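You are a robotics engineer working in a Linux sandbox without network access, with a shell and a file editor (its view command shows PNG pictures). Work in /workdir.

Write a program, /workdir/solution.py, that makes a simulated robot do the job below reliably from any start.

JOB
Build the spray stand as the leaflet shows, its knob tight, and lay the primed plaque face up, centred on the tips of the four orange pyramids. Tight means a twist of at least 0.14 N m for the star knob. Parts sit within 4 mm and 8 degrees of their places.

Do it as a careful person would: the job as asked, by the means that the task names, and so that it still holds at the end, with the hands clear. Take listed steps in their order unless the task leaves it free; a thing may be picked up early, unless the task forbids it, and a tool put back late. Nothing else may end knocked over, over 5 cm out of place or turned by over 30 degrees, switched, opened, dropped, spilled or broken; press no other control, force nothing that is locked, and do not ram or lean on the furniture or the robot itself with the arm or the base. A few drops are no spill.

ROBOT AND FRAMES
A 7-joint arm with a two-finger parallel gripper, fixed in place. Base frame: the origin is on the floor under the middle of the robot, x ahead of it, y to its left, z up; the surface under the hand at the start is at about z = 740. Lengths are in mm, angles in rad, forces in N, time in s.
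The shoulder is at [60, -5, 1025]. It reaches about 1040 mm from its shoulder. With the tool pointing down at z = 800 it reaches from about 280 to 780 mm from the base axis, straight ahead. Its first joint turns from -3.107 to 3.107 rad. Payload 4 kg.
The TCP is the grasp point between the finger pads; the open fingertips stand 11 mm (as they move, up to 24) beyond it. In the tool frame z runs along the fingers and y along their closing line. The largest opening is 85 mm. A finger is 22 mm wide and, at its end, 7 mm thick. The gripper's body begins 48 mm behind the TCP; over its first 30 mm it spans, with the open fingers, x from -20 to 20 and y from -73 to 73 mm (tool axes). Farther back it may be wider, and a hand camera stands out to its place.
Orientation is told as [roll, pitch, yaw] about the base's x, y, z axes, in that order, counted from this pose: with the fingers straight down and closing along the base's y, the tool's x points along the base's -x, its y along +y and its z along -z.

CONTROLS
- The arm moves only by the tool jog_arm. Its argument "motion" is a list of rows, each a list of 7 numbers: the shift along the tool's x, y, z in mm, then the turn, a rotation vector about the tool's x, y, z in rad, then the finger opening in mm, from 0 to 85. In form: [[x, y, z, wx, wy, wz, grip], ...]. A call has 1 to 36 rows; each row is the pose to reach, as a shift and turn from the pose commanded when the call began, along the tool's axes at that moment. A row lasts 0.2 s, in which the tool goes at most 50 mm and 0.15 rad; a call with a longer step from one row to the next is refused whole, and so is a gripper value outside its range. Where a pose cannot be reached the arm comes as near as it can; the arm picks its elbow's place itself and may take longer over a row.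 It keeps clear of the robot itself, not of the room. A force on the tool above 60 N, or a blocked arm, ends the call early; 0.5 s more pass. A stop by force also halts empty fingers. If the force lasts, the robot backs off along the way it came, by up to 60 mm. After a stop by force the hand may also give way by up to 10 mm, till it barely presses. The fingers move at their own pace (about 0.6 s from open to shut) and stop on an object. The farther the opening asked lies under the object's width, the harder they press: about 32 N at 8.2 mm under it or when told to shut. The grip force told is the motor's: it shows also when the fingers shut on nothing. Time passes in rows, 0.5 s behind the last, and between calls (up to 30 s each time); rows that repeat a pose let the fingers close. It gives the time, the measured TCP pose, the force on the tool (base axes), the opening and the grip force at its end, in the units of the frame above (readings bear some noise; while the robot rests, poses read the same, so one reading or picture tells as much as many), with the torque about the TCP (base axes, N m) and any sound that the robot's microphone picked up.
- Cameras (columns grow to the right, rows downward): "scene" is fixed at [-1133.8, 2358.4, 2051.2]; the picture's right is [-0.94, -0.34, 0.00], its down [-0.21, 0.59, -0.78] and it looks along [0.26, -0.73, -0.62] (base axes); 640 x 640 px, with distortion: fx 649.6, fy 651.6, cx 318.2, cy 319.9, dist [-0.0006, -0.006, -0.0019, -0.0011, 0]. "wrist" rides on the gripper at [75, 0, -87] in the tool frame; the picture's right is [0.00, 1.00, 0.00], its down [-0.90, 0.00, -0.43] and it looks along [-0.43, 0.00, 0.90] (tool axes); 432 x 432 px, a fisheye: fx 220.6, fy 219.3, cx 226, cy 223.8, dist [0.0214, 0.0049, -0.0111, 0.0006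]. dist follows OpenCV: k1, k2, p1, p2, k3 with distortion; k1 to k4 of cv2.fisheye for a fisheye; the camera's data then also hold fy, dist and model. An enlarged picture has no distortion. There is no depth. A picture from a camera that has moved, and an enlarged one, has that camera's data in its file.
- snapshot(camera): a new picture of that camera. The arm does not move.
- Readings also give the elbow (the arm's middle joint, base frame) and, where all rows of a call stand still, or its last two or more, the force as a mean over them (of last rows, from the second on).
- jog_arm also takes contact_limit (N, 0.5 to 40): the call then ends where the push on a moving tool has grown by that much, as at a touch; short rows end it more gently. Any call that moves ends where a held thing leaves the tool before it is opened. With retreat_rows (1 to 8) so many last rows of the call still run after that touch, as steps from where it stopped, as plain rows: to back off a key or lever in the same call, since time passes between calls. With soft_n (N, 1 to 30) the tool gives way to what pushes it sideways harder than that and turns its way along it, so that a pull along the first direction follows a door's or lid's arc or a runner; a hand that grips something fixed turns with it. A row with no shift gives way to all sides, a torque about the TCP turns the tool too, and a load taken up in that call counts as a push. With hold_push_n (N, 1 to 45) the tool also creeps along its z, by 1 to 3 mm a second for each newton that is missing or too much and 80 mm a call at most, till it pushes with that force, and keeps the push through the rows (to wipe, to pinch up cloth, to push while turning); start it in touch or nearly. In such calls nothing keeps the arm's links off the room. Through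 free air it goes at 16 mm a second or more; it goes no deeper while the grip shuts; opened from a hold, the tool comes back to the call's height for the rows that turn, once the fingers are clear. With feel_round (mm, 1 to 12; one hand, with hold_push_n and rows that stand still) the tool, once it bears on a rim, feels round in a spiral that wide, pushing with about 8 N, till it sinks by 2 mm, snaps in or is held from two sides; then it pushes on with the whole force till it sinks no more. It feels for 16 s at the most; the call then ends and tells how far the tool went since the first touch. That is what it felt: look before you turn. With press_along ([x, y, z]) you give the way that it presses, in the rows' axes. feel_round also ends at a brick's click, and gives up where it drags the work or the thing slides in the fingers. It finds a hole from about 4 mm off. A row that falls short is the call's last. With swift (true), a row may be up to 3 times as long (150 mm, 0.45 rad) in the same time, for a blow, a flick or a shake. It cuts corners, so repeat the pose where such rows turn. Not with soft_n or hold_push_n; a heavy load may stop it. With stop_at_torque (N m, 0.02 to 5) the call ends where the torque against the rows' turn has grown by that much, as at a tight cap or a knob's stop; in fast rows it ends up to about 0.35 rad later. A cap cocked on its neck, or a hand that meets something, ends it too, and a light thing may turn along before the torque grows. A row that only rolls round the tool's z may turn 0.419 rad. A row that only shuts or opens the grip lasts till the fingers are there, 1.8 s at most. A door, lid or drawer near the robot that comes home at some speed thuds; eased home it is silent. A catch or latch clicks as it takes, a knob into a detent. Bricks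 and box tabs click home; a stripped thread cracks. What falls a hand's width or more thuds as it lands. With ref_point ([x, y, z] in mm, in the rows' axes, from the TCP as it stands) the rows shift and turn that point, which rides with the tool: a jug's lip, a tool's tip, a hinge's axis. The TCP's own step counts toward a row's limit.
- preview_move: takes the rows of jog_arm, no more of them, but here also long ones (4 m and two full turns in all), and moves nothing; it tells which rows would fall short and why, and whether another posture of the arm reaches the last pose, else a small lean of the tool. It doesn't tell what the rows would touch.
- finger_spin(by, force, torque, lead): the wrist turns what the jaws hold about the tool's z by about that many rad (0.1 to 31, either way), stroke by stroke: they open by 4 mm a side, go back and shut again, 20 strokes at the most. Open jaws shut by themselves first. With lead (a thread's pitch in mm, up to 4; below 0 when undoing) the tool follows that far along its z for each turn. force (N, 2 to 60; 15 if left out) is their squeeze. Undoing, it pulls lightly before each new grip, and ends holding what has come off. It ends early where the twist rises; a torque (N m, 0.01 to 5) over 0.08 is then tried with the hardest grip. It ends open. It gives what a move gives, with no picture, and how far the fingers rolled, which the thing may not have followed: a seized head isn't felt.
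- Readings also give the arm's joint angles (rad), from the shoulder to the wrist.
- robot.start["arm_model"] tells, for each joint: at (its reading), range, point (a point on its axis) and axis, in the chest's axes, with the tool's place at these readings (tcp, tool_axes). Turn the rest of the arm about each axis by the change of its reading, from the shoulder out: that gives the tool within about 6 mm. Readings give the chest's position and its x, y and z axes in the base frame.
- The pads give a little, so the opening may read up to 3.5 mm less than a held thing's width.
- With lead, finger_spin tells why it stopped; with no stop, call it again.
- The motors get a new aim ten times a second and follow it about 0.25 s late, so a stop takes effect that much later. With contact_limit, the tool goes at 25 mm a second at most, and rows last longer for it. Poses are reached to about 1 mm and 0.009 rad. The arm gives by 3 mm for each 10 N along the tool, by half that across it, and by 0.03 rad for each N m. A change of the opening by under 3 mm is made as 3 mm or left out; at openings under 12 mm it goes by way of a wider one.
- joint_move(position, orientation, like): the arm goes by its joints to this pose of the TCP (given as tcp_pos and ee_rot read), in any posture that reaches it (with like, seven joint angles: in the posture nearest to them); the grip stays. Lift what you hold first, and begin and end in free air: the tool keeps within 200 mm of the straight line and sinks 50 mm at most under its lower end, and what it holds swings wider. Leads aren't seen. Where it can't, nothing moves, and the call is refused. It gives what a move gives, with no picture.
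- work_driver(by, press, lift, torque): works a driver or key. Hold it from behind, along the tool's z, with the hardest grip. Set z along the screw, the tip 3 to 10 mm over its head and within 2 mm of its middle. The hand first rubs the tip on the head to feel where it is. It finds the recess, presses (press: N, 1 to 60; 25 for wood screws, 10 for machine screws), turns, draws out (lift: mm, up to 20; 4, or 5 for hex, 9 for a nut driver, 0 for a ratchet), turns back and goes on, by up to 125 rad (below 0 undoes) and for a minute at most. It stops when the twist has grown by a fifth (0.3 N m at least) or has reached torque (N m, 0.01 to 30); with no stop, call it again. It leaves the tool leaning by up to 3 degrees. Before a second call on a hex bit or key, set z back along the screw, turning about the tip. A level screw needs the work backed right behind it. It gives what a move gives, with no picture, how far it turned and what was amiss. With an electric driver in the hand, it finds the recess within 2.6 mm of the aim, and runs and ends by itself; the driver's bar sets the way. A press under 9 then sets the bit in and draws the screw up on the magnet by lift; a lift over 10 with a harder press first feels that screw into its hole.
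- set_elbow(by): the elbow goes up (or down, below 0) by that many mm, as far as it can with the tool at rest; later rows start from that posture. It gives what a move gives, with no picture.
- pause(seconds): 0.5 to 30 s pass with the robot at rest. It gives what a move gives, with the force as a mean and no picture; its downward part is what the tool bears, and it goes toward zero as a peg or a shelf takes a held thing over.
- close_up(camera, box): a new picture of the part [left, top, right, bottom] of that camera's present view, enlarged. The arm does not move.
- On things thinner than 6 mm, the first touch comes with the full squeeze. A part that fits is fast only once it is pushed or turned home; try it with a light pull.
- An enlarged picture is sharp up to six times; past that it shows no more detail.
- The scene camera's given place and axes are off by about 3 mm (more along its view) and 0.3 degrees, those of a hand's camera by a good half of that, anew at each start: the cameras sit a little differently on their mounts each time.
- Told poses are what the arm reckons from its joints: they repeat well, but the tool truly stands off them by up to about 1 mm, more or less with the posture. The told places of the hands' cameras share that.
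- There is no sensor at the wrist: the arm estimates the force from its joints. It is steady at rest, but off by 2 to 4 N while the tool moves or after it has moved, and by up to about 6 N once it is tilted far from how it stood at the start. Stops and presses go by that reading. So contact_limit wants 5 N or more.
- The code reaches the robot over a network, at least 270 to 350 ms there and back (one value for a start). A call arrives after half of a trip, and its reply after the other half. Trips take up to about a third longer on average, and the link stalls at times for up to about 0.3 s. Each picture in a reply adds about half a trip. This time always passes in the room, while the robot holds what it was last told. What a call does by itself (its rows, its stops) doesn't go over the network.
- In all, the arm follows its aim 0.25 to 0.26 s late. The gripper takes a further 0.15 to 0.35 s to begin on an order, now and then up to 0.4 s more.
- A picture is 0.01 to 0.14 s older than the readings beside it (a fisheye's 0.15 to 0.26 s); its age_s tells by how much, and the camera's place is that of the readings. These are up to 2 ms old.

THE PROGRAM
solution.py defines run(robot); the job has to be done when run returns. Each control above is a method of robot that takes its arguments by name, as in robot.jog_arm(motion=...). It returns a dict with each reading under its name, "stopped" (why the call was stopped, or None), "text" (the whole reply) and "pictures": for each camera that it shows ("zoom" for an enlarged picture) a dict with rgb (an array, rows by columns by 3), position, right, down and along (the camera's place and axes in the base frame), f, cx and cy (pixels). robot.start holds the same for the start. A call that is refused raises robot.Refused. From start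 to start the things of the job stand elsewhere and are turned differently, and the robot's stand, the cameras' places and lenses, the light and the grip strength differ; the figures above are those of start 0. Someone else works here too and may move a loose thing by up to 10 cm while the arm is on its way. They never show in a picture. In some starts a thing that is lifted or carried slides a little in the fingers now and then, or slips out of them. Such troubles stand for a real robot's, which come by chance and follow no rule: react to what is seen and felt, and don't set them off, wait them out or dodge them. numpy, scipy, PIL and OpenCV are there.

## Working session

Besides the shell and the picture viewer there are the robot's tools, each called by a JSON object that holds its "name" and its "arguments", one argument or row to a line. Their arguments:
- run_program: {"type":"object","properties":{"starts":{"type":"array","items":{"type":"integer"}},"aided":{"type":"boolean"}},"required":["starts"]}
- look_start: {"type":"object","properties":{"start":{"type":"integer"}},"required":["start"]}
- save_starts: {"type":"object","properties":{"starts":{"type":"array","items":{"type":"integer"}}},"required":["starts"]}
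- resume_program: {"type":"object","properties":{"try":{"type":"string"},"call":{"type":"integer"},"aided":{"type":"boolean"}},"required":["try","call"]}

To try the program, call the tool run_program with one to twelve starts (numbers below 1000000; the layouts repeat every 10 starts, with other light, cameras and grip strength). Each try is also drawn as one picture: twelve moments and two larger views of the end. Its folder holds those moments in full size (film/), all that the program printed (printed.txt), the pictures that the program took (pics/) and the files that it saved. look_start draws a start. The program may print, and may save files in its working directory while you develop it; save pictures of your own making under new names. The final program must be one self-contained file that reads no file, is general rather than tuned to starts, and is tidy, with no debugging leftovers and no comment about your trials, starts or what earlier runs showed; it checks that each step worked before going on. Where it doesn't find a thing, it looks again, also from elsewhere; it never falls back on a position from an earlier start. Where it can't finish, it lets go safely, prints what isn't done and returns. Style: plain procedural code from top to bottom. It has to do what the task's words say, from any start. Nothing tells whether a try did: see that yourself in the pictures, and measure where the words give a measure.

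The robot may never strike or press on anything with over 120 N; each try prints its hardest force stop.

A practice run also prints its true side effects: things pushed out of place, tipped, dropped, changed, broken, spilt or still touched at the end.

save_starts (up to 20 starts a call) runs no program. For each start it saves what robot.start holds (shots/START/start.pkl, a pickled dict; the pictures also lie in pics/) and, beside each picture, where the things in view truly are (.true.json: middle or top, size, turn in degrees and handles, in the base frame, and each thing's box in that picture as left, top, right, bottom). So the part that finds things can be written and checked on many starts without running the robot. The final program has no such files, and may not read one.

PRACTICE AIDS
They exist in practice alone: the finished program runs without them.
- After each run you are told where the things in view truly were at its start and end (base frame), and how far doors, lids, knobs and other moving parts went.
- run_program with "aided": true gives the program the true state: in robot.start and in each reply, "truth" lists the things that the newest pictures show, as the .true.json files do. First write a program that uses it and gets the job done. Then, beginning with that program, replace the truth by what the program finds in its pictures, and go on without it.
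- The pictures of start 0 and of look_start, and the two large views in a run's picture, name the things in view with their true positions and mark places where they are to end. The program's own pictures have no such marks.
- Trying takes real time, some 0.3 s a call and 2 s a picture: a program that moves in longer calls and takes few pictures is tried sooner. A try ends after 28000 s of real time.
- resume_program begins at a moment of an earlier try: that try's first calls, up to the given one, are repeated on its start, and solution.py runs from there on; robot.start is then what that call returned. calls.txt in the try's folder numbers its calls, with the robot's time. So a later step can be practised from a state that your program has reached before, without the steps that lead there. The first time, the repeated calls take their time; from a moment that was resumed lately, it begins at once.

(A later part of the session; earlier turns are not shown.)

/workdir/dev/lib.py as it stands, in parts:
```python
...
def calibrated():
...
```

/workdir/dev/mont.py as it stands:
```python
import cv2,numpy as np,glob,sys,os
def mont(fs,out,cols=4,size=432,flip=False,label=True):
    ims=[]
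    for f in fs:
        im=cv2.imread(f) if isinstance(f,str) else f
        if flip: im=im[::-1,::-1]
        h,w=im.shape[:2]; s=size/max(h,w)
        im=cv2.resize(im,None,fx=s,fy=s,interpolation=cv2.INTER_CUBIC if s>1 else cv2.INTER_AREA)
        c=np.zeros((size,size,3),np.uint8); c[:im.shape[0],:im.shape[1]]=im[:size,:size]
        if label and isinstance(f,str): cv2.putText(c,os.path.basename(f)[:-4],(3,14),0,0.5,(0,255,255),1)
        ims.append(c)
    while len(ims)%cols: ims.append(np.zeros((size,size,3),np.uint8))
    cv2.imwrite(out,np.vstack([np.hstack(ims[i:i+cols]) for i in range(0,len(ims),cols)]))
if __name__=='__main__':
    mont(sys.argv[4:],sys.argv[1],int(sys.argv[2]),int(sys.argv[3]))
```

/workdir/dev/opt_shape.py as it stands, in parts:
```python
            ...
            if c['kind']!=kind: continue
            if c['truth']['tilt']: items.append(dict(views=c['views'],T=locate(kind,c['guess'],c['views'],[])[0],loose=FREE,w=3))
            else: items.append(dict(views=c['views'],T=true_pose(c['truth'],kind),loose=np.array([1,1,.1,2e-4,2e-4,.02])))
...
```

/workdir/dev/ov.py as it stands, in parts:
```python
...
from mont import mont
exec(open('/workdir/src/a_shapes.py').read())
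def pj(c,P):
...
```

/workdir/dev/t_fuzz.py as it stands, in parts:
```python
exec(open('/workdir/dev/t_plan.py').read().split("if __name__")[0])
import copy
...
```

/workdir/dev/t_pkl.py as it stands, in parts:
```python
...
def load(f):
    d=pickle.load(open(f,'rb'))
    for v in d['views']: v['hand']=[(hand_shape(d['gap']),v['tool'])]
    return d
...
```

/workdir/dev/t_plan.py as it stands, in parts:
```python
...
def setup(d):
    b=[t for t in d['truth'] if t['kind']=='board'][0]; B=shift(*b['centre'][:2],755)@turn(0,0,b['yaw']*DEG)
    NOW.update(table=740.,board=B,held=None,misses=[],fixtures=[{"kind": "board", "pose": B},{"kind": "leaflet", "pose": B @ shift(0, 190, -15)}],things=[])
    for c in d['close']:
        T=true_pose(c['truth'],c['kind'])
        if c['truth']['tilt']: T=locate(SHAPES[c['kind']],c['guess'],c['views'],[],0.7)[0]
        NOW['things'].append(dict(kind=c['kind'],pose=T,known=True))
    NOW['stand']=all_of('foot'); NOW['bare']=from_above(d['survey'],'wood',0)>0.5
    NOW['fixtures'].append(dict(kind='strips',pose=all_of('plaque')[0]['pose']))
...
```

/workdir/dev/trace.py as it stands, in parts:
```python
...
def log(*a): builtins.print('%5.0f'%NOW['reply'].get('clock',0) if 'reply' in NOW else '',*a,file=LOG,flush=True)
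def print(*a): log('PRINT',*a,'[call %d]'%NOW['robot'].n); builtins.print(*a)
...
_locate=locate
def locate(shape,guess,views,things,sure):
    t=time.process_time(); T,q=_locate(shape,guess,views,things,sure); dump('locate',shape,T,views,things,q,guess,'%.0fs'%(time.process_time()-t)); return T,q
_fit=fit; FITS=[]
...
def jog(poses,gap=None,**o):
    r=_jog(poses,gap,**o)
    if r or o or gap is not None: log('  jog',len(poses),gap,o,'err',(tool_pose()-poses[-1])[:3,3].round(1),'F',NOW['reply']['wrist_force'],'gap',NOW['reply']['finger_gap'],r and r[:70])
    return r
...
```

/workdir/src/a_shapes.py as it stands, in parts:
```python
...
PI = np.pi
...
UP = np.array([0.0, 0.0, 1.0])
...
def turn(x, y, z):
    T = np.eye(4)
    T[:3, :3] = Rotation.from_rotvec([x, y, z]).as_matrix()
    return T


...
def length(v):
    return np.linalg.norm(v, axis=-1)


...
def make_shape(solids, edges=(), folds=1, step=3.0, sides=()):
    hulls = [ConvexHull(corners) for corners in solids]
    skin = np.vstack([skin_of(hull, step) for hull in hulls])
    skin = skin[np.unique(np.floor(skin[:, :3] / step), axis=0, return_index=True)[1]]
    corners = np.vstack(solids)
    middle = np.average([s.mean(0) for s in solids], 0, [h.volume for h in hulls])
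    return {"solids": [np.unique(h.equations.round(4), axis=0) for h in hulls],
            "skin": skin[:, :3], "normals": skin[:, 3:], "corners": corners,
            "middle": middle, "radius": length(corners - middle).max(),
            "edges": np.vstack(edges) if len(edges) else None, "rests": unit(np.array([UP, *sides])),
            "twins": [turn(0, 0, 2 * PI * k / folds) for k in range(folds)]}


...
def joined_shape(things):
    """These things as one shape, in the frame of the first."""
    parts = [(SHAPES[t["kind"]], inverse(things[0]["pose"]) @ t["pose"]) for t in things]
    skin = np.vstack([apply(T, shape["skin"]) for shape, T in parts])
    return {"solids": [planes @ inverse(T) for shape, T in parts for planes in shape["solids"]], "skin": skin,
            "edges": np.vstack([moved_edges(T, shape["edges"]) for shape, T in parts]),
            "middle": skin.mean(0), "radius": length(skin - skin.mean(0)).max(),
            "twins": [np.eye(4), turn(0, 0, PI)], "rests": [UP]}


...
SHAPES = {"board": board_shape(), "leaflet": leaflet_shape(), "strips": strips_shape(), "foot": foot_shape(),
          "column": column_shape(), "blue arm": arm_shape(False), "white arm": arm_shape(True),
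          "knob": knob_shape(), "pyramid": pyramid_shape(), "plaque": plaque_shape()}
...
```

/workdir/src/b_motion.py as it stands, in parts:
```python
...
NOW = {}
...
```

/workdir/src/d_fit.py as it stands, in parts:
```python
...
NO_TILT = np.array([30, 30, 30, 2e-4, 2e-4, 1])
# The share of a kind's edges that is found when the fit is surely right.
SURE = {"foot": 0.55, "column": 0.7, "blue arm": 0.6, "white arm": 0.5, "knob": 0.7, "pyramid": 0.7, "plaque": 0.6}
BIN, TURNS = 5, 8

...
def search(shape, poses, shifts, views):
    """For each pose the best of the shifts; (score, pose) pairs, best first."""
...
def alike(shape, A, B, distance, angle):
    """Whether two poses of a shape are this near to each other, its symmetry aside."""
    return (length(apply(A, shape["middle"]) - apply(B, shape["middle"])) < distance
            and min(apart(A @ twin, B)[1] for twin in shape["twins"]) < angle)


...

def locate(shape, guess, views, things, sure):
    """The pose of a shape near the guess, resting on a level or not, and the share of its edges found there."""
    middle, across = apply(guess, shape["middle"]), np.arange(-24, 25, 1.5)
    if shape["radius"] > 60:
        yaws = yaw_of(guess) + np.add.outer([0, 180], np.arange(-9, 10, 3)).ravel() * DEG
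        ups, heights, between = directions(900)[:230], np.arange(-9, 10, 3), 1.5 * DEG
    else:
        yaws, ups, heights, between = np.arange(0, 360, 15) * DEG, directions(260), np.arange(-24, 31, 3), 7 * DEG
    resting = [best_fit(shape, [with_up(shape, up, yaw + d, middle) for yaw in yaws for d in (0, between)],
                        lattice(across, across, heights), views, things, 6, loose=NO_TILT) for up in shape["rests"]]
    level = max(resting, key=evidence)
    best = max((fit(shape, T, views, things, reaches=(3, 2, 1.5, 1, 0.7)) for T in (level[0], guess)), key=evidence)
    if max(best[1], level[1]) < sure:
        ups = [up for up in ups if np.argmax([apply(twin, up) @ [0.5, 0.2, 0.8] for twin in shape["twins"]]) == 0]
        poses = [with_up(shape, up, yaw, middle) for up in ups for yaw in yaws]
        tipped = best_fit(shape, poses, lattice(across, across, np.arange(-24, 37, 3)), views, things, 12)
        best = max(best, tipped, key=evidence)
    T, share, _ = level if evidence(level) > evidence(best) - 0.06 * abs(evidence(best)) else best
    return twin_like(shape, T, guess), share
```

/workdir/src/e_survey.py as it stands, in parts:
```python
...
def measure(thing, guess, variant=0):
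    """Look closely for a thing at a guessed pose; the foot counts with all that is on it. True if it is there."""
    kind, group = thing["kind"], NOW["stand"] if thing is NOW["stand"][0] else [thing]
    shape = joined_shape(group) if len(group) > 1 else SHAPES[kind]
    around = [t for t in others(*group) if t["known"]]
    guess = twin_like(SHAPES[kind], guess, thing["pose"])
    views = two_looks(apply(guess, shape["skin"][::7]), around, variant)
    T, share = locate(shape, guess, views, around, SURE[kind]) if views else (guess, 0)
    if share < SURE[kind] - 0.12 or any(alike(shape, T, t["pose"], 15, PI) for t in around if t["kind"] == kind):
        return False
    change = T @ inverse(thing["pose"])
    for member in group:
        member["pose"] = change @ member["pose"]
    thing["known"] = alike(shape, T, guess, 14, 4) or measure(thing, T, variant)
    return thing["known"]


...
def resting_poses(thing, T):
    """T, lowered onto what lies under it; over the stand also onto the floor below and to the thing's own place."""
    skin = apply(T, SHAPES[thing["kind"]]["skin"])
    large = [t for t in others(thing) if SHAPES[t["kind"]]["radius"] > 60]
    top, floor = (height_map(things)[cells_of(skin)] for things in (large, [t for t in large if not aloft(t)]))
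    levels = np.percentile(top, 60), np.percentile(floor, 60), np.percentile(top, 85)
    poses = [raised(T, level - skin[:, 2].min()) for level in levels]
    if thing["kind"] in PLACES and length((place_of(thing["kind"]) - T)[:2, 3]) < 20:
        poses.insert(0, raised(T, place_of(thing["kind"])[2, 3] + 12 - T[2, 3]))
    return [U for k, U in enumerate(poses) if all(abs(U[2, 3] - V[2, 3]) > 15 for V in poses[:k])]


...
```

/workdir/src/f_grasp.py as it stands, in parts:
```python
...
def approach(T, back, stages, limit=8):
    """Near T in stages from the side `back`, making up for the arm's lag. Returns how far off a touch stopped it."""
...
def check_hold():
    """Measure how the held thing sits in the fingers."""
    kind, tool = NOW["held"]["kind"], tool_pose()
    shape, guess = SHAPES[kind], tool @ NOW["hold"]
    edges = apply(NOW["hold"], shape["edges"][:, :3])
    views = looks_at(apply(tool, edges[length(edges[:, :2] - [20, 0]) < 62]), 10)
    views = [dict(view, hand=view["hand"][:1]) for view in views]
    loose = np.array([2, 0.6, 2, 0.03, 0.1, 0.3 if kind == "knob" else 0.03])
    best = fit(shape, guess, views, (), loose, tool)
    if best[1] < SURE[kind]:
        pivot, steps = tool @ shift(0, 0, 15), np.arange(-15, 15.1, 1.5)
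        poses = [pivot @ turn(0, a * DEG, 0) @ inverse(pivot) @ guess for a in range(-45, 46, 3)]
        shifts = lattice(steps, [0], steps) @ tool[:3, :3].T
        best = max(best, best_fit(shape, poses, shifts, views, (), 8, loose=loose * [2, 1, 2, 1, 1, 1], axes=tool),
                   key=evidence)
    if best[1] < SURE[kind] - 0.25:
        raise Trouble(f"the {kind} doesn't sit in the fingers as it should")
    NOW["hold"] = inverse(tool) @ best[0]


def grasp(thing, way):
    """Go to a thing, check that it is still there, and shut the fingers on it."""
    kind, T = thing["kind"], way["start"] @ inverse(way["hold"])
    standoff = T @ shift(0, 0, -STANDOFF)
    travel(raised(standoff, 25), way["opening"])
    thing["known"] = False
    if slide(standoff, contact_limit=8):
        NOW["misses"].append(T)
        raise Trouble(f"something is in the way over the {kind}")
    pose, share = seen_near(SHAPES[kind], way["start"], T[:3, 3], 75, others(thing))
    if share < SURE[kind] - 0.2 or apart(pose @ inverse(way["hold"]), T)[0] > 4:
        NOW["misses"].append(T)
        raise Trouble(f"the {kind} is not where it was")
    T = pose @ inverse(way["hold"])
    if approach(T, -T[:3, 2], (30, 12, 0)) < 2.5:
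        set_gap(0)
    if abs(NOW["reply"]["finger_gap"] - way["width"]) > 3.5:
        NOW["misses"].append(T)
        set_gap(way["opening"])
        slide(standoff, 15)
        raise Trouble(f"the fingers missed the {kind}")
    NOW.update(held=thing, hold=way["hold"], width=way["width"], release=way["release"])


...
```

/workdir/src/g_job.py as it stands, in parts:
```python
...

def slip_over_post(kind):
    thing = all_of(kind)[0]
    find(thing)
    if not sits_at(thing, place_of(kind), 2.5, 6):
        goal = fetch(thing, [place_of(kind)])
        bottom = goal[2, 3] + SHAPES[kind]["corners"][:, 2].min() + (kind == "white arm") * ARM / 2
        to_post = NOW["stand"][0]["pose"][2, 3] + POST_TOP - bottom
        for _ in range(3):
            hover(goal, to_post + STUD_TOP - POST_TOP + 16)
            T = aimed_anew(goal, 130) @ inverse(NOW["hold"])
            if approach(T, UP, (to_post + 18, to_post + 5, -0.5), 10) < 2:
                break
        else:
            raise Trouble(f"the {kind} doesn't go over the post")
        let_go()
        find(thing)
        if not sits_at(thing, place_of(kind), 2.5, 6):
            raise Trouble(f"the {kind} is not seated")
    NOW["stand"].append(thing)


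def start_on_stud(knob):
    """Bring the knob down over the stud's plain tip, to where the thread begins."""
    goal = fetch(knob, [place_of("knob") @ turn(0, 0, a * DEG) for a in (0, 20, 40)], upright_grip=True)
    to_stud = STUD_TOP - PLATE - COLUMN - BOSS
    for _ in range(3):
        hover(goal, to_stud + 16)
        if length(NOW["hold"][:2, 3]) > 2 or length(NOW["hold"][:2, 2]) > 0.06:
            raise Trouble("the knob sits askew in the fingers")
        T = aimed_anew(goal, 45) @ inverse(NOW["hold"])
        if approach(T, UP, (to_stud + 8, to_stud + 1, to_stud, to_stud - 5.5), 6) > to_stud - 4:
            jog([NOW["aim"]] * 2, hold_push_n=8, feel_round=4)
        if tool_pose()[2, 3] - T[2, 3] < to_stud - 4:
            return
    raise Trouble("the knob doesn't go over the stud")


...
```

```bash
cd /workdir; awk '/STEP slip_over_post \[.white/{f=1} f' runs/020_start36/log.txt | cut -c1-190 | head -75
```

```text
  261 ==== STEP slip_over_post ['white arm'] after call 135
  261 plan white arm [626.6 320.3 754.7 | yaw -0.1 tilt 0.0] cost 1.20 lean 0 w 34 49 49 goal [627.2 -49.2 815.8 | yaw 44.9 tilt 0.0] 0.1s
  270   jog 1 None {'contact_limit': 8} err [-3.6 -0.8 -4. ] F [1.1, 0.8, 0.9] gap 48.7 None
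  270 v024_near_white_arm share 0.83 [627.0 320.4 755.1 | yaw -0.0 tilt 0.0] d [0.3 0.1 0. ] rot [0. 0. 0.] n 1 
  272   jog 2 None {'contact_limit': 8} err [-3.6  0.1 -4. ] F [0.2, 0.5, 1.0] gap 48.7 None
  274   jog 2 None {'contact_limit': 8} err [-3.6 -0.4 -3.9] F [-0.6, 1.0, 0.8] gap 48.7 None
  275   jog 2 None {'contact_limit': 8} err [-4.4 -1.3 -4.8] F [0.8, -0.1, 0.7] gap 48.7 None
  277   jog 2 0 {} err [-3.8 -0.8 -3.9] F [-0.5, 1.1, 0.9] gap 34.0 None
  285 v025_hold_white_arm share 0.93 [624.7 -49.7 865.4 | yaw 45.2 tilt 0.6] d [-0.3 -0.2  0.1] rot [ 0.1  0.3 -0. ] n 2 gap 34.0
  285 v026_near_stand share 0.92 [626.3 -49.1 755.8 | yaw -90.0 tilt 0.0] d [-0.8  0.1  0. ] rot [0.  0.  0.1] n 2 
  289   jog 2 None {'contact_limit': 10} err [-2.5 -0.4 -2.2] F [-0.3, 1.5, -0.9] gap 34.0 None
  290   jog 2 None {'contact_limit': 10} err [-1.9 -0.6 -2.9] F [-1.0, 0.3, 0.1] gap 34.0 None
  292   jog 3 None {'contact_limit': 10} err [-1.3 -0.2  7.1] F [-0.4, 0.1, 1.4] gap 34.0 stopped in row 3: the force on the tool changed by as much as was aske
  294   jog 1 None {'contact_limit': 10} err [0.6 0.2 9.9] F [-0.2, 0.2, 1.3] gap 34.0 stopped in row 1: the force on the tool changed by as much as was aske
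  296 v027_hold_white_arm share 0.87 [627.4 -48.5 866.7 | yaw 45.0 tilt 0.1] d [0.2 0.1 0.1] rot [ 0.1  0.1 -0.1] n 1 gap 34.0
  296 v028_near_stand share 0.94 [627.0 -49.3 755.8 | yaw -90.0 tilt 0.0] d [-0.2 -0.1  0. ] rot [0. 0. 0.] n 2 
  300   jog 2 None {'contact_limit': 10} err [-0.5 -0.1 -0.7] F [-0.3, -0.1, -0.5] gap 34.0 None
  301   jog 2 None {'contact_limit': 10} err [-0.6  0.1 -0.5] F [-1.1, 1.3, -0.1] gap 34.0 None
  303   jog 3 None {'contact_limit': 10} err [-0.6  0.3  9.5] F [-0.3, 0.9, 0.7] gap 34.0 stopped in row 3: the force on the tool changed by as much as was aske
  304   jog 1 None {'contact_limit': 10} err [ 0.1 -0.1  9.5] F [0.3, 0.9, 0.2] gap 34.0 stopped in row 1: the force on the tool changed by as much as was aske
  307 v029_hold_white_arm share 0.92 [627.2 -48.9 866.9 | yaw 45.2 tilt 0.6] d [-0.3 -0.2  0.2] rot [0.1 0.7 0.2] n 2 gap 34.0
  307 v030_near_stand share 0.93 [627.0 -49.3 755.8 | yaw -90.1 tilt 0.0] d [-0.2 -0.1 -0. ] rot [ 0. -0. -0.] n 2 
  310   jog 2 None {'contact_limit': 10} err [ 0.5  0.  -0.7] F [-0.2, 1.0, 0.0] gap 34.0 None
  312   jog 2 None {'contact_limit': 10} err [-0.1 -0.2 -0.4] F [1.0, 0.3, 0.6] gap 34.0 None
  314   jog 3 None {'contact_limit': 10} err [-0.1  0.   9.2] F [-0.7, 1.1, 1.3] gap 34.0 stopped in row 3: the force on the tool changed by as much as was aske
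  316   jog 1 None {'contact_limit': 10} err [-0.   0.2  9.6] F [-0.2, 0.9, 2.0] gap 34.0 stopped in row 1: the force on the tool changed by as much as was aske
  316 PRINT Setback: the white arm doesn't go over the post. [call 170]
  316 ==== STEP put_down [] after call 170
  328   jog 4 None {'contact_limit': 6} err [ 1.2 -1.   1.5] F [-0.5, 1.1, -1.0] gap 34.0 None
  330   jog 2 49 {} err [ 1.2 -1.1  0.6] F [-0.2, 0.4, 0.0] gap 48.7 None
  338 v031_locate_white_arm share 0.89 [351.5 -449.2 739.7 | yaw -89.7 tilt 0.0] d [ 0.8 -0.5 -0.5] rot [-0.   0.  -0.1] n 4 1s
  345 v032_locate_knob share 0.83 [457.7 -436.3 745.1 | yaw 28.2 tilt 25.8] d [ 0.2 -0.1  0.3] rot [-0.9  0.1 -0.3] n 2 1s
  345 plan pyramid [767.3 -78.3 755.3 | yaw 38.6 tilt 0.0] cost 0.88 lean 0 w 30 45 45 goal [389.6 -228.7 740.1 | yaw 120.2 tilt 0.0] 0.1s
  345 plan pyramid [557.1 105.2 755.3 | yaw -0.1 tilt 0.0] cost 0.30 lean 0 w 30 45 45 goal [388.5 171.3 740.1 | yaw -89.8 tilt 0.0] 0.1s
  345 plan pyramid [647.4 135.4 755.4 | yaw 18.4 tilt 0.0] cost 1.06 lean 0 w 30 45 45 goal [388.5 171.3 740.1 | yaw -89.8 tilt 0.0] 0.1s
  345 plan pyramid [416.2 -105.7 740.1 | yaw 21.1 tilt 0.0] cost 0.27 lean 0 w 30 45 45 goal [369.7 -248.8 740.1 | yaw 120.2 tilt 0.0] 0.1s
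  345 ==== STEP slip_over_post ['white arm'] after call 186
  345 plan white arm [351.5 -449.2 739.7 | yaw -89.7 tilt 0.0] cost 1.20 lean 0 w 34 49 49 goal [627.2 -49.2 815.8 | yaw 44.9 tilt 0.0] 0.1s
  352   jog 1 None {'contact_limit': 8} err [ 1.  -0.7  0.6] F [0.1, 1.1, 1.2] gap 48.7 None
  352 v033_near_white_arm share 0.86 [351.1 -449.1 740.1 | yaw -89.7 tilt 0.0] d [-0.4  0.1  0. ] rot [ 0. -0.  0.] n 1 
  354   jog 2 None {'contact_limit': 8} err [ 1.1 -0.5  0.7] F [-0.4, 0.6, 0.8] gap 48.7 None
  356   jog 2 None {'contact_limit': 8} err [ 0.9 -0.9  0.5] F [-0.8, 0.2, 0.8] gap 48.7 None
  357   jog 2 None {'contact_limit': 8} err [ 0.7 -1.3  1. ] F [-0.7, -0.2, 0.9] gap 48.7 None
  359   jog 2 0 {} err [ 0.6 -1.5  1.1] F [-0.3, 0.4, 0.8] gap 34.0 None
  361 SLIP at [439.5, -387.2, 844.1] gap 0.0 stopped in row 8: the held thing left the tool; the commanded pose is now the measured one
  363 PRINT Setback: the white arm slipped in the fingers. [call 195]
  363 ==== STEP put_down [] after call 195
  367   jog 2 49 {} err [-0.1  0.1 -0.2] F [-1.7, 1.6, 0.3] gap 48.7 None
  374 v034_locate_white_arm share 0.42 [438.2 -409.5 740.4 | yaw -54.9 tilt 0.9] d [ -1.5 -22.   -0.8] rot [ 0.7 -0.7  4.9] n 4 7s
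  388 v035_locate_white_arm share 0.41 [437.3 -409.5 739.6 | yaw -55.1 tilt 0.0] d [-0.7  0.1 -0.8] rot [-0.3  0.9 -0.2] n 4 8s
  406 v036_locate_plaque share 0.85 [672.8 -359.3 775.1 | yaw -90.0 tilt 0.0] d [0.2 0.1 0.5] rot [ 0. -0. -0.] n 8 2s
  417 v037_locate_knob share 0.73 [456.7 -429.4 745.5 | yaw 53.5 tilt 25.5] d [-1.   6.5  0.4] rot [-8.7  0.2 23.3] n 2 2s
  417 plan pyramid [767.3 -78.3 755.3 | yaw 38.6 tilt 0.0] cost 0.88 lean 0 w 30 45 45 goal [350.3 -468.9 740.1 | yaw -149.8 tilt 0.0] 0.1s
  417 plan pyramid [557.1 105.2 755.3 | yaw -0.1 tilt 0.0] cost 0.30 lean 0 w 30 45 45 goal [388.5 171.3 740.1 | yaw -89.8 tilt 0.0] 0.1s
  417 plan pyramid [647.4 135.4 755.4 | yaw 18.4 tilt 0.0] cost 1.06 lean 0 w 30 45 45 goal [388.5 171.3 740.1 | yaw -89.8 tilt 0.0] 0.1s
  417 plan pyramid [416.2 -105.7 740.1 | yaw 21.1 tilt 0.0] cost 0.27 lean 0 w 30 45 45 goal [350.2 -448.9 740.1 | yaw -149.8 tilt 0.0] 0.1s
  417 ==== STEP slip_over_post ['white arm'] after call 224
  417 plan white arm [437.3 -409.5 739.6 | yaw -55.1 tilt 0.0] cost 2.40 lean 0 w 34 49 49 goal [627.2 -49.2 815.8 | yaw 44.9 tilt 0.0] 0.1s
  424   jog 1 None {'contact_limit': 8} err [ 0.3 -0.1 -0.7] F [0.7, 0.7, 0.9] gap 48.7 None
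  424 v038_near_white_arm share 0.31 [437.4 -409.2 739.6 | yaw -54.7 tilt 0.0] d [ 0.1  0.3 -0. ] rot [-0.  -0.   0.4] n 1 
  426   jog 2 None {'contact_limit': 8} err [ 0.2 -0.1 -0.5] F [-1.3, 0.7, -0.8] gap 48.7 None
  428   jog 2 None {'contact_limit': 8} err [ 0.3 -0.3  0.1] F [-0.6, 0.9, 0.3] gap 48.7 None
  430   jog 2 None {'contact_limit': 8} err [ 0.4 -0.2  8.1] F [-0.9, 1.6, 1.7] gap 48.7 stopped in row 2: the force on the tool changed by as much as was aske
  431   jog 1 None {'contact_limit': 8} err [-0. -0.  8.] F [-0.4, 0.0, 1.5] gap 48.7 stopped in row 1: the force on the tool changed by as much as was aske
  432   jog 2 49 {} err [ 0.  -0.1  0. ] F [-0.2, -0.1, 1.0] gap 48.7 None
  434 PRINT Setback: the fingers missed the white arm. [call 233]
  440 v039_locate_white_arm share 0.41 [445.7 -403.9 740.8 | yaw -47.9 tilt 0.8] d [8.2 5.6 1.2] rot [-0.1 -0.8  7.2] n 4 8s
  440 plan pyramid [767.3 -78.3 755.3 | yaw 38.6 tilt 0.0] cost 0.88 lean 0 w 30 45 45 goal [350.2 -448.9 740.1 | yaw -149.8 tilt 0.0] 0.1s
  440 plan pyramid [557.1 105.2 755.3 | yaw -0.1 tilt 0.0] cost 0.30 lean 0 w 30 45 45 goal [388.5 171.3 740.1 | yaw -89.8 tilt 0.0] 0.1s
  440 plan pyramid [647.4 135.4 755.4 | yaw 18.4 tilt 0.0] cost 1.06 lean 0 w 30 45 45 goal [388.5 171.3 740.1 | yaw -89.8 tilt 0.0] 0.1s
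  440 plan pyramid [416.2 -105.7 740.1 | yaw 21.1 tilt 0.0] cost 0.27 lean 0 w 30 45 45 goal [350.2 -448.9 740.1 | yaw -149.8 tilt 0.0] 0.1s
  440 ==== STEP slip_over_post ['white arm'] after call 239
  440 plan white arm [445.7 -403.9 740.8 | yaw -47.9 tilt 0.8] cost 3.10 lean 0 w 34 49 49 goal [627.2 -49.2 815.8 | yaw 44.9 tilt 0.0] 0.1s
  454   jog 1 None {'contact_limit': 8} err [ 0.2 -0.3 -0.2] F [-0.8, 0.8, 1.0] gap 48.7 None
  454 v040_near_white_arm share 0.34 [445.9 -404.1 740.8 | yaw -47.8 tilt 0.8] d [ 0.2 -0.2 -0. ] rot [-0.  -0.   0.1] n 1 
```

View /workdir/runs/020_start36/film.png

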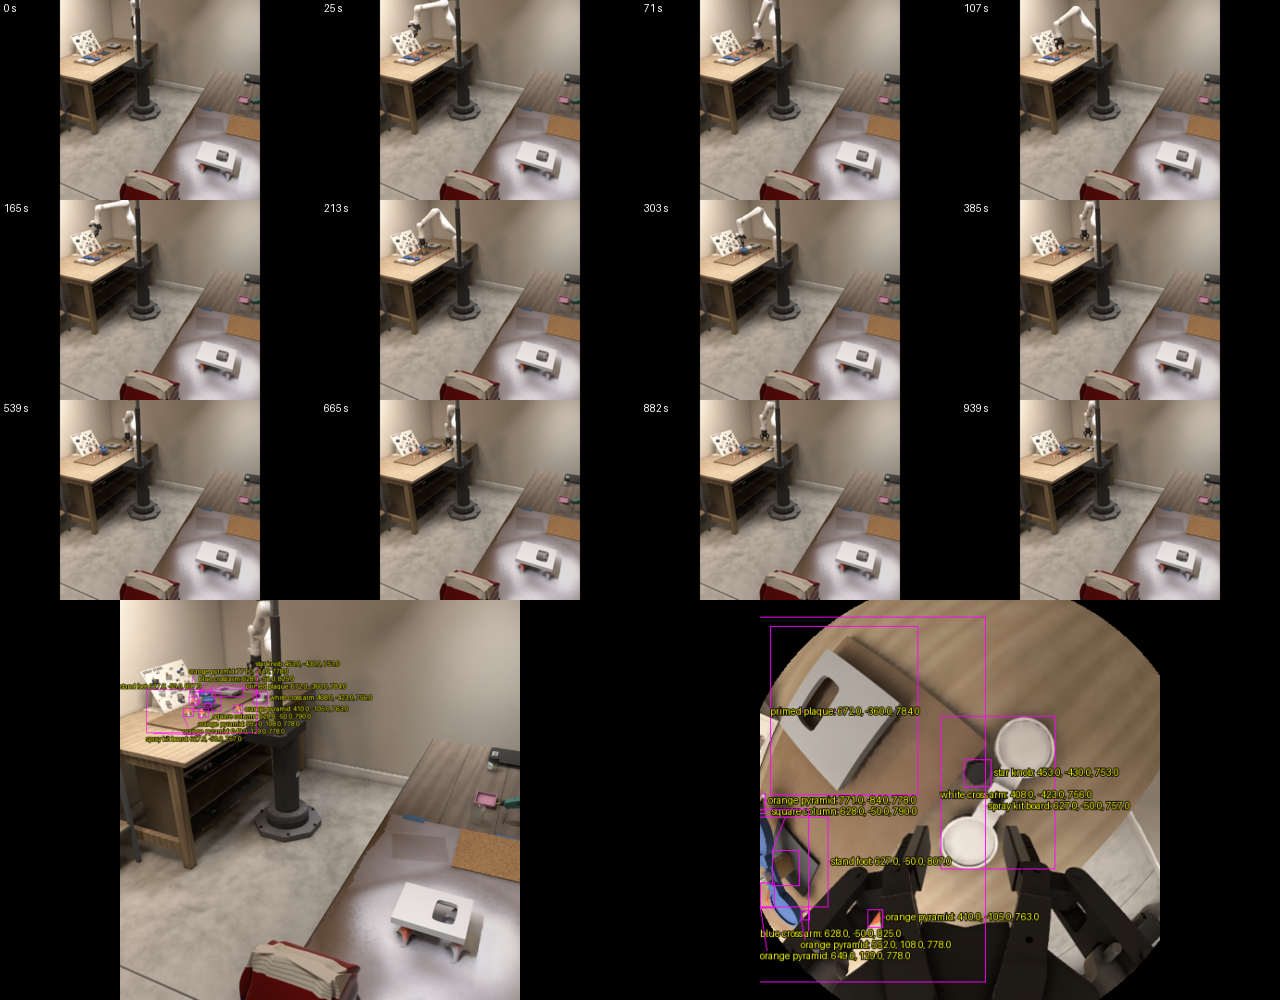

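```bash
cd /workdir && python3 - <<'EOF'
import glob,re,collections,numpy as np
S=collections.defaultdict(list)
for f in glob.glob('runs/0[12]*_start*/log.txt'):
    if int(f[5:8])<16: continue
    for l in open(f):
        m=re.search(r'v\d+_(locate|near|hold)_(\w+) share ([\d.]+)',l)
        if m: S[m[1],m[2]].append(float(m[3]))
for k in sorted(S):
    h=np.histogram(S[k],np.arange(0.2,1.01,0.05))[0]
    print('%-7s %-10s'%k,'<.2:%2d'%(np.array(S[k])<0.2).sum(),' '.join('%3d'%x for x in h))
print(' '*25,' '.join('%3d'%x for x in range(20,100,5)))
EOF
head -3 runs/020_start36/calls.txt; sed -n '150,152p' runs/020_start36/calls.txt | cut -c1-150; ls runs/020_start36/*.pkl | grep state | head
```

```text
hold    blue_arm   <.2: 0   0   0   0   0   0   0   0   0   0   0   0   0   0   0  12   2
hold    column     <.2: 0   0   0   0   0   0   0   0   0   0   0   0   0   4  16   0   0
hold    knob       <.2: 0   0   0   0   0   0   0   0   0   0   0   0   1  14   0   0   0
hold    plaque     <.2: 0   0   0   0   0   0   0   0   0   0   0   0   0   4   6   0   0
hold    pyramid    <.2: 0   0   1   0   0   1   2   0   0   2   6  18  41  43   0   0   0
hold    white_arm  <.2: 0   0   0   0   0   0   0   0   0   0   0   0   0   3  26  32   1
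locate  blue_arm   <.2: 1   0   0   0   0   0   0   0   0   0   0   1   7  10   6  14   1
locate  column     <.2: 0   0   0   1   0   0   0   0   0   0   0   1   1   7  13  14   0
locate  foot       <.2: 0   0   0   0   0   0   0   0   0   0   0   1   7   7   0   0   0
locate  knob       <.2: 0   0   1   5  10   5  12   4   1   0   0   1   2  12  17   0   0
locate  plaque     <.2: 0   0   0   0   0   0   0   0   0   0   0   0   0   3  17   6   0
locate  pyramid    <.2: 0   2   1   1   0   1   1   0   1   0   1   3  11  37 118  20   0
locate  white_arm  <.2: 0   0   0   0   0  19   0   0   0   0   0   0   0   4  14  35  27
near    blue_arm   <.2: 1   0   0   0   0   0   0   0   0   0   0   0   0   0   3  10   0
near    column     <.2: 0   0   0   0   0   0   0   0   0   0   0   1   3   2  10   3   0
near    knob       <.2: 0   0   0   0   0   0   0   0   0   0   0   1   4  10   1   0   0
near    plaque     <.2: 0   0   0   0   0   0   0   0   0   0   0   0   0   5   5   0   0
near    pyramid    <.2: 2   0   0   0   0   0   0   0   0   3   0   1   8  30  84   0   0
near    stand      <.2: 0   0   0   0   0   0   0   0   0   2   9   7  13  26  30  19   0
near    white_arm  <.2: 0   0   0  17   1   0   0   0   0   0   0   0   1   2   6  47   0
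                           20  25  30  35  40  45  50  55  60  65  70  75  80  85  90  95
1 7.1 s joint_move
2 8.3 s jog_arm
3 8.7 s close_up
150 289.1 s jog_arm
151 290.4 s jog_arm
152 292.5 s jog_arm
runs/020_start36/state_slip_over_post_110.pkl
runs/020_start36/state_slip_over_post_135.pkl
runs/020_start36/state_slip_over_post_186.pkl
runs/020_start36/state_slip_over_post_224.pkl
runs/020_start36/state_slip_over_post_239.pkl
runs/020_start36/state_slip_over_post_254.pkl
runs/020_start36/state_slip_over_post_270.pkl
runs/020_start36/state_slip_over_post_284.pkl
runs/020_start36/state_slip_over_post_299.pkl
runs/020_start36/state_slip_over_post_314.pkl
```

```bash
cd /workdir && cat > /tmp/t.py <<'EOF'
exec(open('/workdir/dev/lib.py').read())
import collections
D=calibrated(); S=collections.defaultdict(list)
NOW.update(table=740.)
for d in D:
    for c in d['close']:
        if c['kind'] in ('foot','blue arm','white arm','plaque','knob','column'):
            T,q=locate(SHAPES[c['kind']],c['guess'],c['views'],[],0.3); S[c['kind']].append(round(float(q),2))
for k in S: print(k,sorted(S[k]))
EOF
OMP_NUM_THREADS=1 python3 /tmp/t.py; ls shots | wc -l; ls shots
```

```text
white arm [0.39, 0.45, 0.52, 0.54, 0.54, 0.55, 0.58, 0.59, 0.6, 0.63, 0.68, 0.72]
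blue arm [0.34, 0.36, 0.41, 0.49, 0.51, 0.54, 0.54, 0.57, 0.58, 0.59, 0.6, 0.61]
foot [0.69, 0.74, 0.75, 0.76, 0.76, 0.77, 0.78, 0.78, 0.79, 0.79, 0.79, 0.79]
plaque [0.81, 0.87, 0.87, 0.88, 0.9, 0.91, 0.91, 0.91, 0.92, 0.93, 0.93, 0.95]
column [0.77, 0.8, 0.85, 0.85, 0.87, 0.89, 0.89, 0.9, 0.9, 0.91, 0.91, 0.92]
knob [0.34, 0.46, 0.77, 0.81, 0.84, 0.84, 0.84, 0.85, 0.86, 0.86, 0.88, 0.89]
10
0
1
2
3
4
5
6
7
8
9
```

```bash
cd /workdir && python3 - <<'EOF'
def sub(path, old, new, count=1):
    s=open(path).read(); assert s.count(old)>=1, (path, old[:60]); open(path,'w').write(s.replace(old,new,count))
D='src/d_fit.py'
sub(D,'''# The share of a kind's edges that is found when the fit is surely right.
SURE = {"foot": 0.55, "column": 0.7, "blue arm": 0.6, "white arm": 0.5, "knob": 0.7, "pyramid": 0.7, "plaque": 0.6}
''','''SURE = 0.72  # the share of a shape's edges that is found when the fit is surely right
''')
sub(D,"def locate(shape, guess, views, things, sure):","def locate(shape, guess, views, things):")
sub(D,"< sure:","< SURE:")
sub(D,'if shape["radius"] > 60:','if shape["large"]:')
A='src/a_shapes.py'
sub(A,'''"middle": middle, "radius": length(corners - middle).max(),''','''"middle": middle, "radius": length(corners - middle).max(), "large": np.ptp(corners) > 100,''')
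sub(A,'''"twins": [np.eye(4), turn(0, 0, PI)], "rests": [UP]}''','''"large": True, "twins": [np.eye(4), turn(0, 0, PI)], "rests": [UP]}''')
E='src/e_survey.py'
sub(E,"locate(shape, guess, views, around, SURE[kind])","locate(shape, guess, views, around)")
sub(E,'''    if share < SURE[kind] - 0.12 or any(alike(shape, T, t["pose"], 15, PI) for t in around if t["kind"] == kind):
''','''    mistaken = any(alike(shape, T, t["pose"], 15, PI) for t in around if t["kind"] == kind)
    if mistaken or share < SURE - (0.15 if shape["large"] else 0.07):
''')
sub(E,'SHAPES[t["kind"]]["radius"] > 60]','SHAPES[t["kind"]]["large"]]')
F='src/f_grasp.py'
sub(F,"if best[1] < SURE[kind]:","if best[1] < SURE:")
sub(F,"if best[1] < SURE[kind] - 0.25:","if best[1] < SURE - 0.25:")
sub(F,"share < SURE[kind] - 0.2 or","share < SURE - 0.22 or")
G='src/g_job.py'
sub(G,'''            if approach(T, UP, (to_post + 18, to_post + 5, -0.5), 10) < 2:
                break
''','''            if 2 < approach(T, UP, (to_post + 18, to_post + 5, 14, -0.5), 10) < to_post + 2:
                feel_way_down()
            if approach(T, UP, (-0.5,), 10) < 2:
                break
''')
sub(G,'''            jog([NOW["aim"]] * 2, hold_push_n=8, feel_round=4)
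''','''            feel_way_down()
''')
sub(G,'''def slip_over_post(kind):''','''def feel_way_down():
    """Where the held part has caught on an edge, feel round till it sinks."""
    jog([NOW["aim"]] * 2, hold_push_n=8, feel_round=3, press_along=(-UP @ NOW["aim"][:3, :3]).tolist())


def slip_over_post(kind):''')
sub('dev/trace.py',"def locate(shape,guess,views,things,sure):","def locate(shape,guess,views,things):")
sub('dev/trace.py',"_locate(shape,guess,views,things,sure)","_locate(shape,guess,views,things)")
sub('dev/t_plan.py',"c['views'],[],0.7)","c['views'],[])")
EOF
cat > dev/x_resume.py <<'EOF'


# ---- dev: go on from a saved state
import pickle, glob
def load_state(path):
    st=pickle.load(open(path,'rb')); NOW.update(st); NOW['reply']=NOW['robot'].start
_left=do_what_is_left
def do_what_is_left():
    if not NOW['ready']:
        load_state(STATE); 
        if 'hook' in globals(): hook()
    _left()
_run0=run
def run(robot):
    robot.start.setdefault('pictures',{})
    robot.start['pictures']['wrist']=pickle.load(open(STATE,'rb'))['lens']
    _run0(robot)
EOF
cat > /tmp/cfg.py <<'EOF'

STATE='/workdir/runs/020_start36/state_slip_over_post_135.pkl'
def set_pyramids(): raise SystemExit
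def screw_on_knob(): raise KeyError('stop')
EOF
dev/build.sh dev/x_resume.py /tmp/cfg.py dev/trace.py; python3 -c "
exec(open('/workdir/dev/lib.py').read()); print({k:s['large'] for k,s in SHAPES.items()})"
```

```text
1759 solution.py
{'board': np.True_, 'leaflet': np.True_, 'strips': np.True_, 'foot': np.True_, 'column': np.False_, 'blue arm': np.True_, 'white arm': np.True_, 'knob': np.False_, 'pyramid': np.False_, 'plaque': np.True_}
```

{"name": "resume_program", "arguments": {
  "try": "020_start36",
  "call": 135
}}

```text
start 36: the program ran to its end; ended at 313 s after 29 calls; force stops 0; side effects: none; picture: runs/021_start36/film.png
truly, at the start (base frame, mm): square column middle [438.0, -304.0, 765.0], turned -166.0 degrees; blue cross arm middle [627.0, 205.0, 765.0], turned 0.0 degrees; white cross arm middle [627.0, 320.0, 771.0], turned 0.0 degrees; orange pyramid middle [552.0, 108.0, 778.0], turned 120.0 degrees; orange pyramid middle [410.0, -105.0, 763.0], turned 141.0 degrees; orange pyramid middle [771.0, -84.0, 778.0], turned -81.0 degrees; orange pyramid middle [689.0, 70.0, 778.0], turned -75.0 degrees; primed plaque middle [672.0, -360.0, 784.0], turned -90.0 degrees; star knob middle [453.0, -436.0, 753.0], turned 88.0 degrees
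truly, at the end (base frame, mm): square column middle [628.0, -50.0, 790.0], turned 135.0 degrees; blue cross arm middle [627.0, -50.0, 825.0], turned -45.0 degrees; white cross arm middle [627.0, -50.0, 831.0], turned 45.0 degrees; orange pyramid middle [552.0, 108.0, 778.0], turned 120.0 degrees; orange pyramid middle [410.0, -105.0, 763.0], turned 141.0 degrees; orange pyramid middle [771.0, -84.0, 778.0], turned -81.0 degrees; orange pyramid middle [649.0, 129.0, 778.0], turned -102.0 degrees; primed plaque middle [672.0, -360.0, 784.0], turned -90.0 degrees; star knob middle [453.0, -436.0, 753.0], turned 88.0 degrees; stand foot middle [627.0, -50.0, 807.0], turned -90.0 degrees; spray kit board middle [627.0, -50.0, 757.0], turned -90.0 degrees; spray stand leaflet middle [922.0, -50.0, 873.0], turned -90.0 degrees
Traceback (most recent call last):
  File "solution.py", line 1756, in run
    try: _run(Spy(robot))
         ~~~~^^^^^^^^^^^^
  File "solution.py", line 1675, in run
    _run0(robot)
    ~~~~~^^^^^^^
  File "solution.py", line 1652, in run
    do_what_is_left()
    ~~~~~~~~~~~~~~~^^
  File "solution.py", line 1670, in do_what_is_left
    _left()
    ~~~~~^^
  File "solution.py", line 1625, in do_what_is_left
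    screw_on_knob()
    ~~~~~~~~~~~~~^^
  File "solution.py", line 1751, in f
    return inner(*a,**k)
  File "solution.py", line 1679, in screw_on_knob
    def screw_on_knob(): raise KeyError('stop')
                         ^^^^^^^^^^^^^^^^^^^^^^
KeyError: 'stop'
```

```bash
cd /workdir; ls; ls runs | tail -15; wc -l src/*.py; grep -n "FEEL\|STEP\|PRINT\|SLIP" runs/021_start36/log.txt | cut -c1-220 | head -40
```

```text
dev
pics
runs
shots
solution.py
src
start0
017_start33
017_start34
017_start35
017_start36
017_start37
017_start38
017_start39
018_start32
019_start32
020_start30
020_start34
020_start35
020_start36
020_start37
021_start36
  333 src/a_shapes.py
  225 src/b_motion.py
  128 src/c_sight.py
  191 src/d_fit.py
  212 src/e_survey.py
  345 src/f_grasp.py
  224 src/g_job.py
 1658 total
5:  262 ==== STEP slip_over_post ['white arm'] after call 0
20:  294 FEEL clock: 301.4 | tcp_pos: [627.0, -49.8, 860.2] | ee_rot: [0.012, -0.002, -2.356] | wrist_force: [0.0, 0.6, 1.3] | mean force: [-1.48, 0.51, 5.98] | moment: [0.01, 0.13, 0.02] | finger_gap: 34.0 | finger_forc
25:  312 ==== STEP screw_on_knob [] after call 29
26:  312 PRINT Traceback (most recent call last):
```

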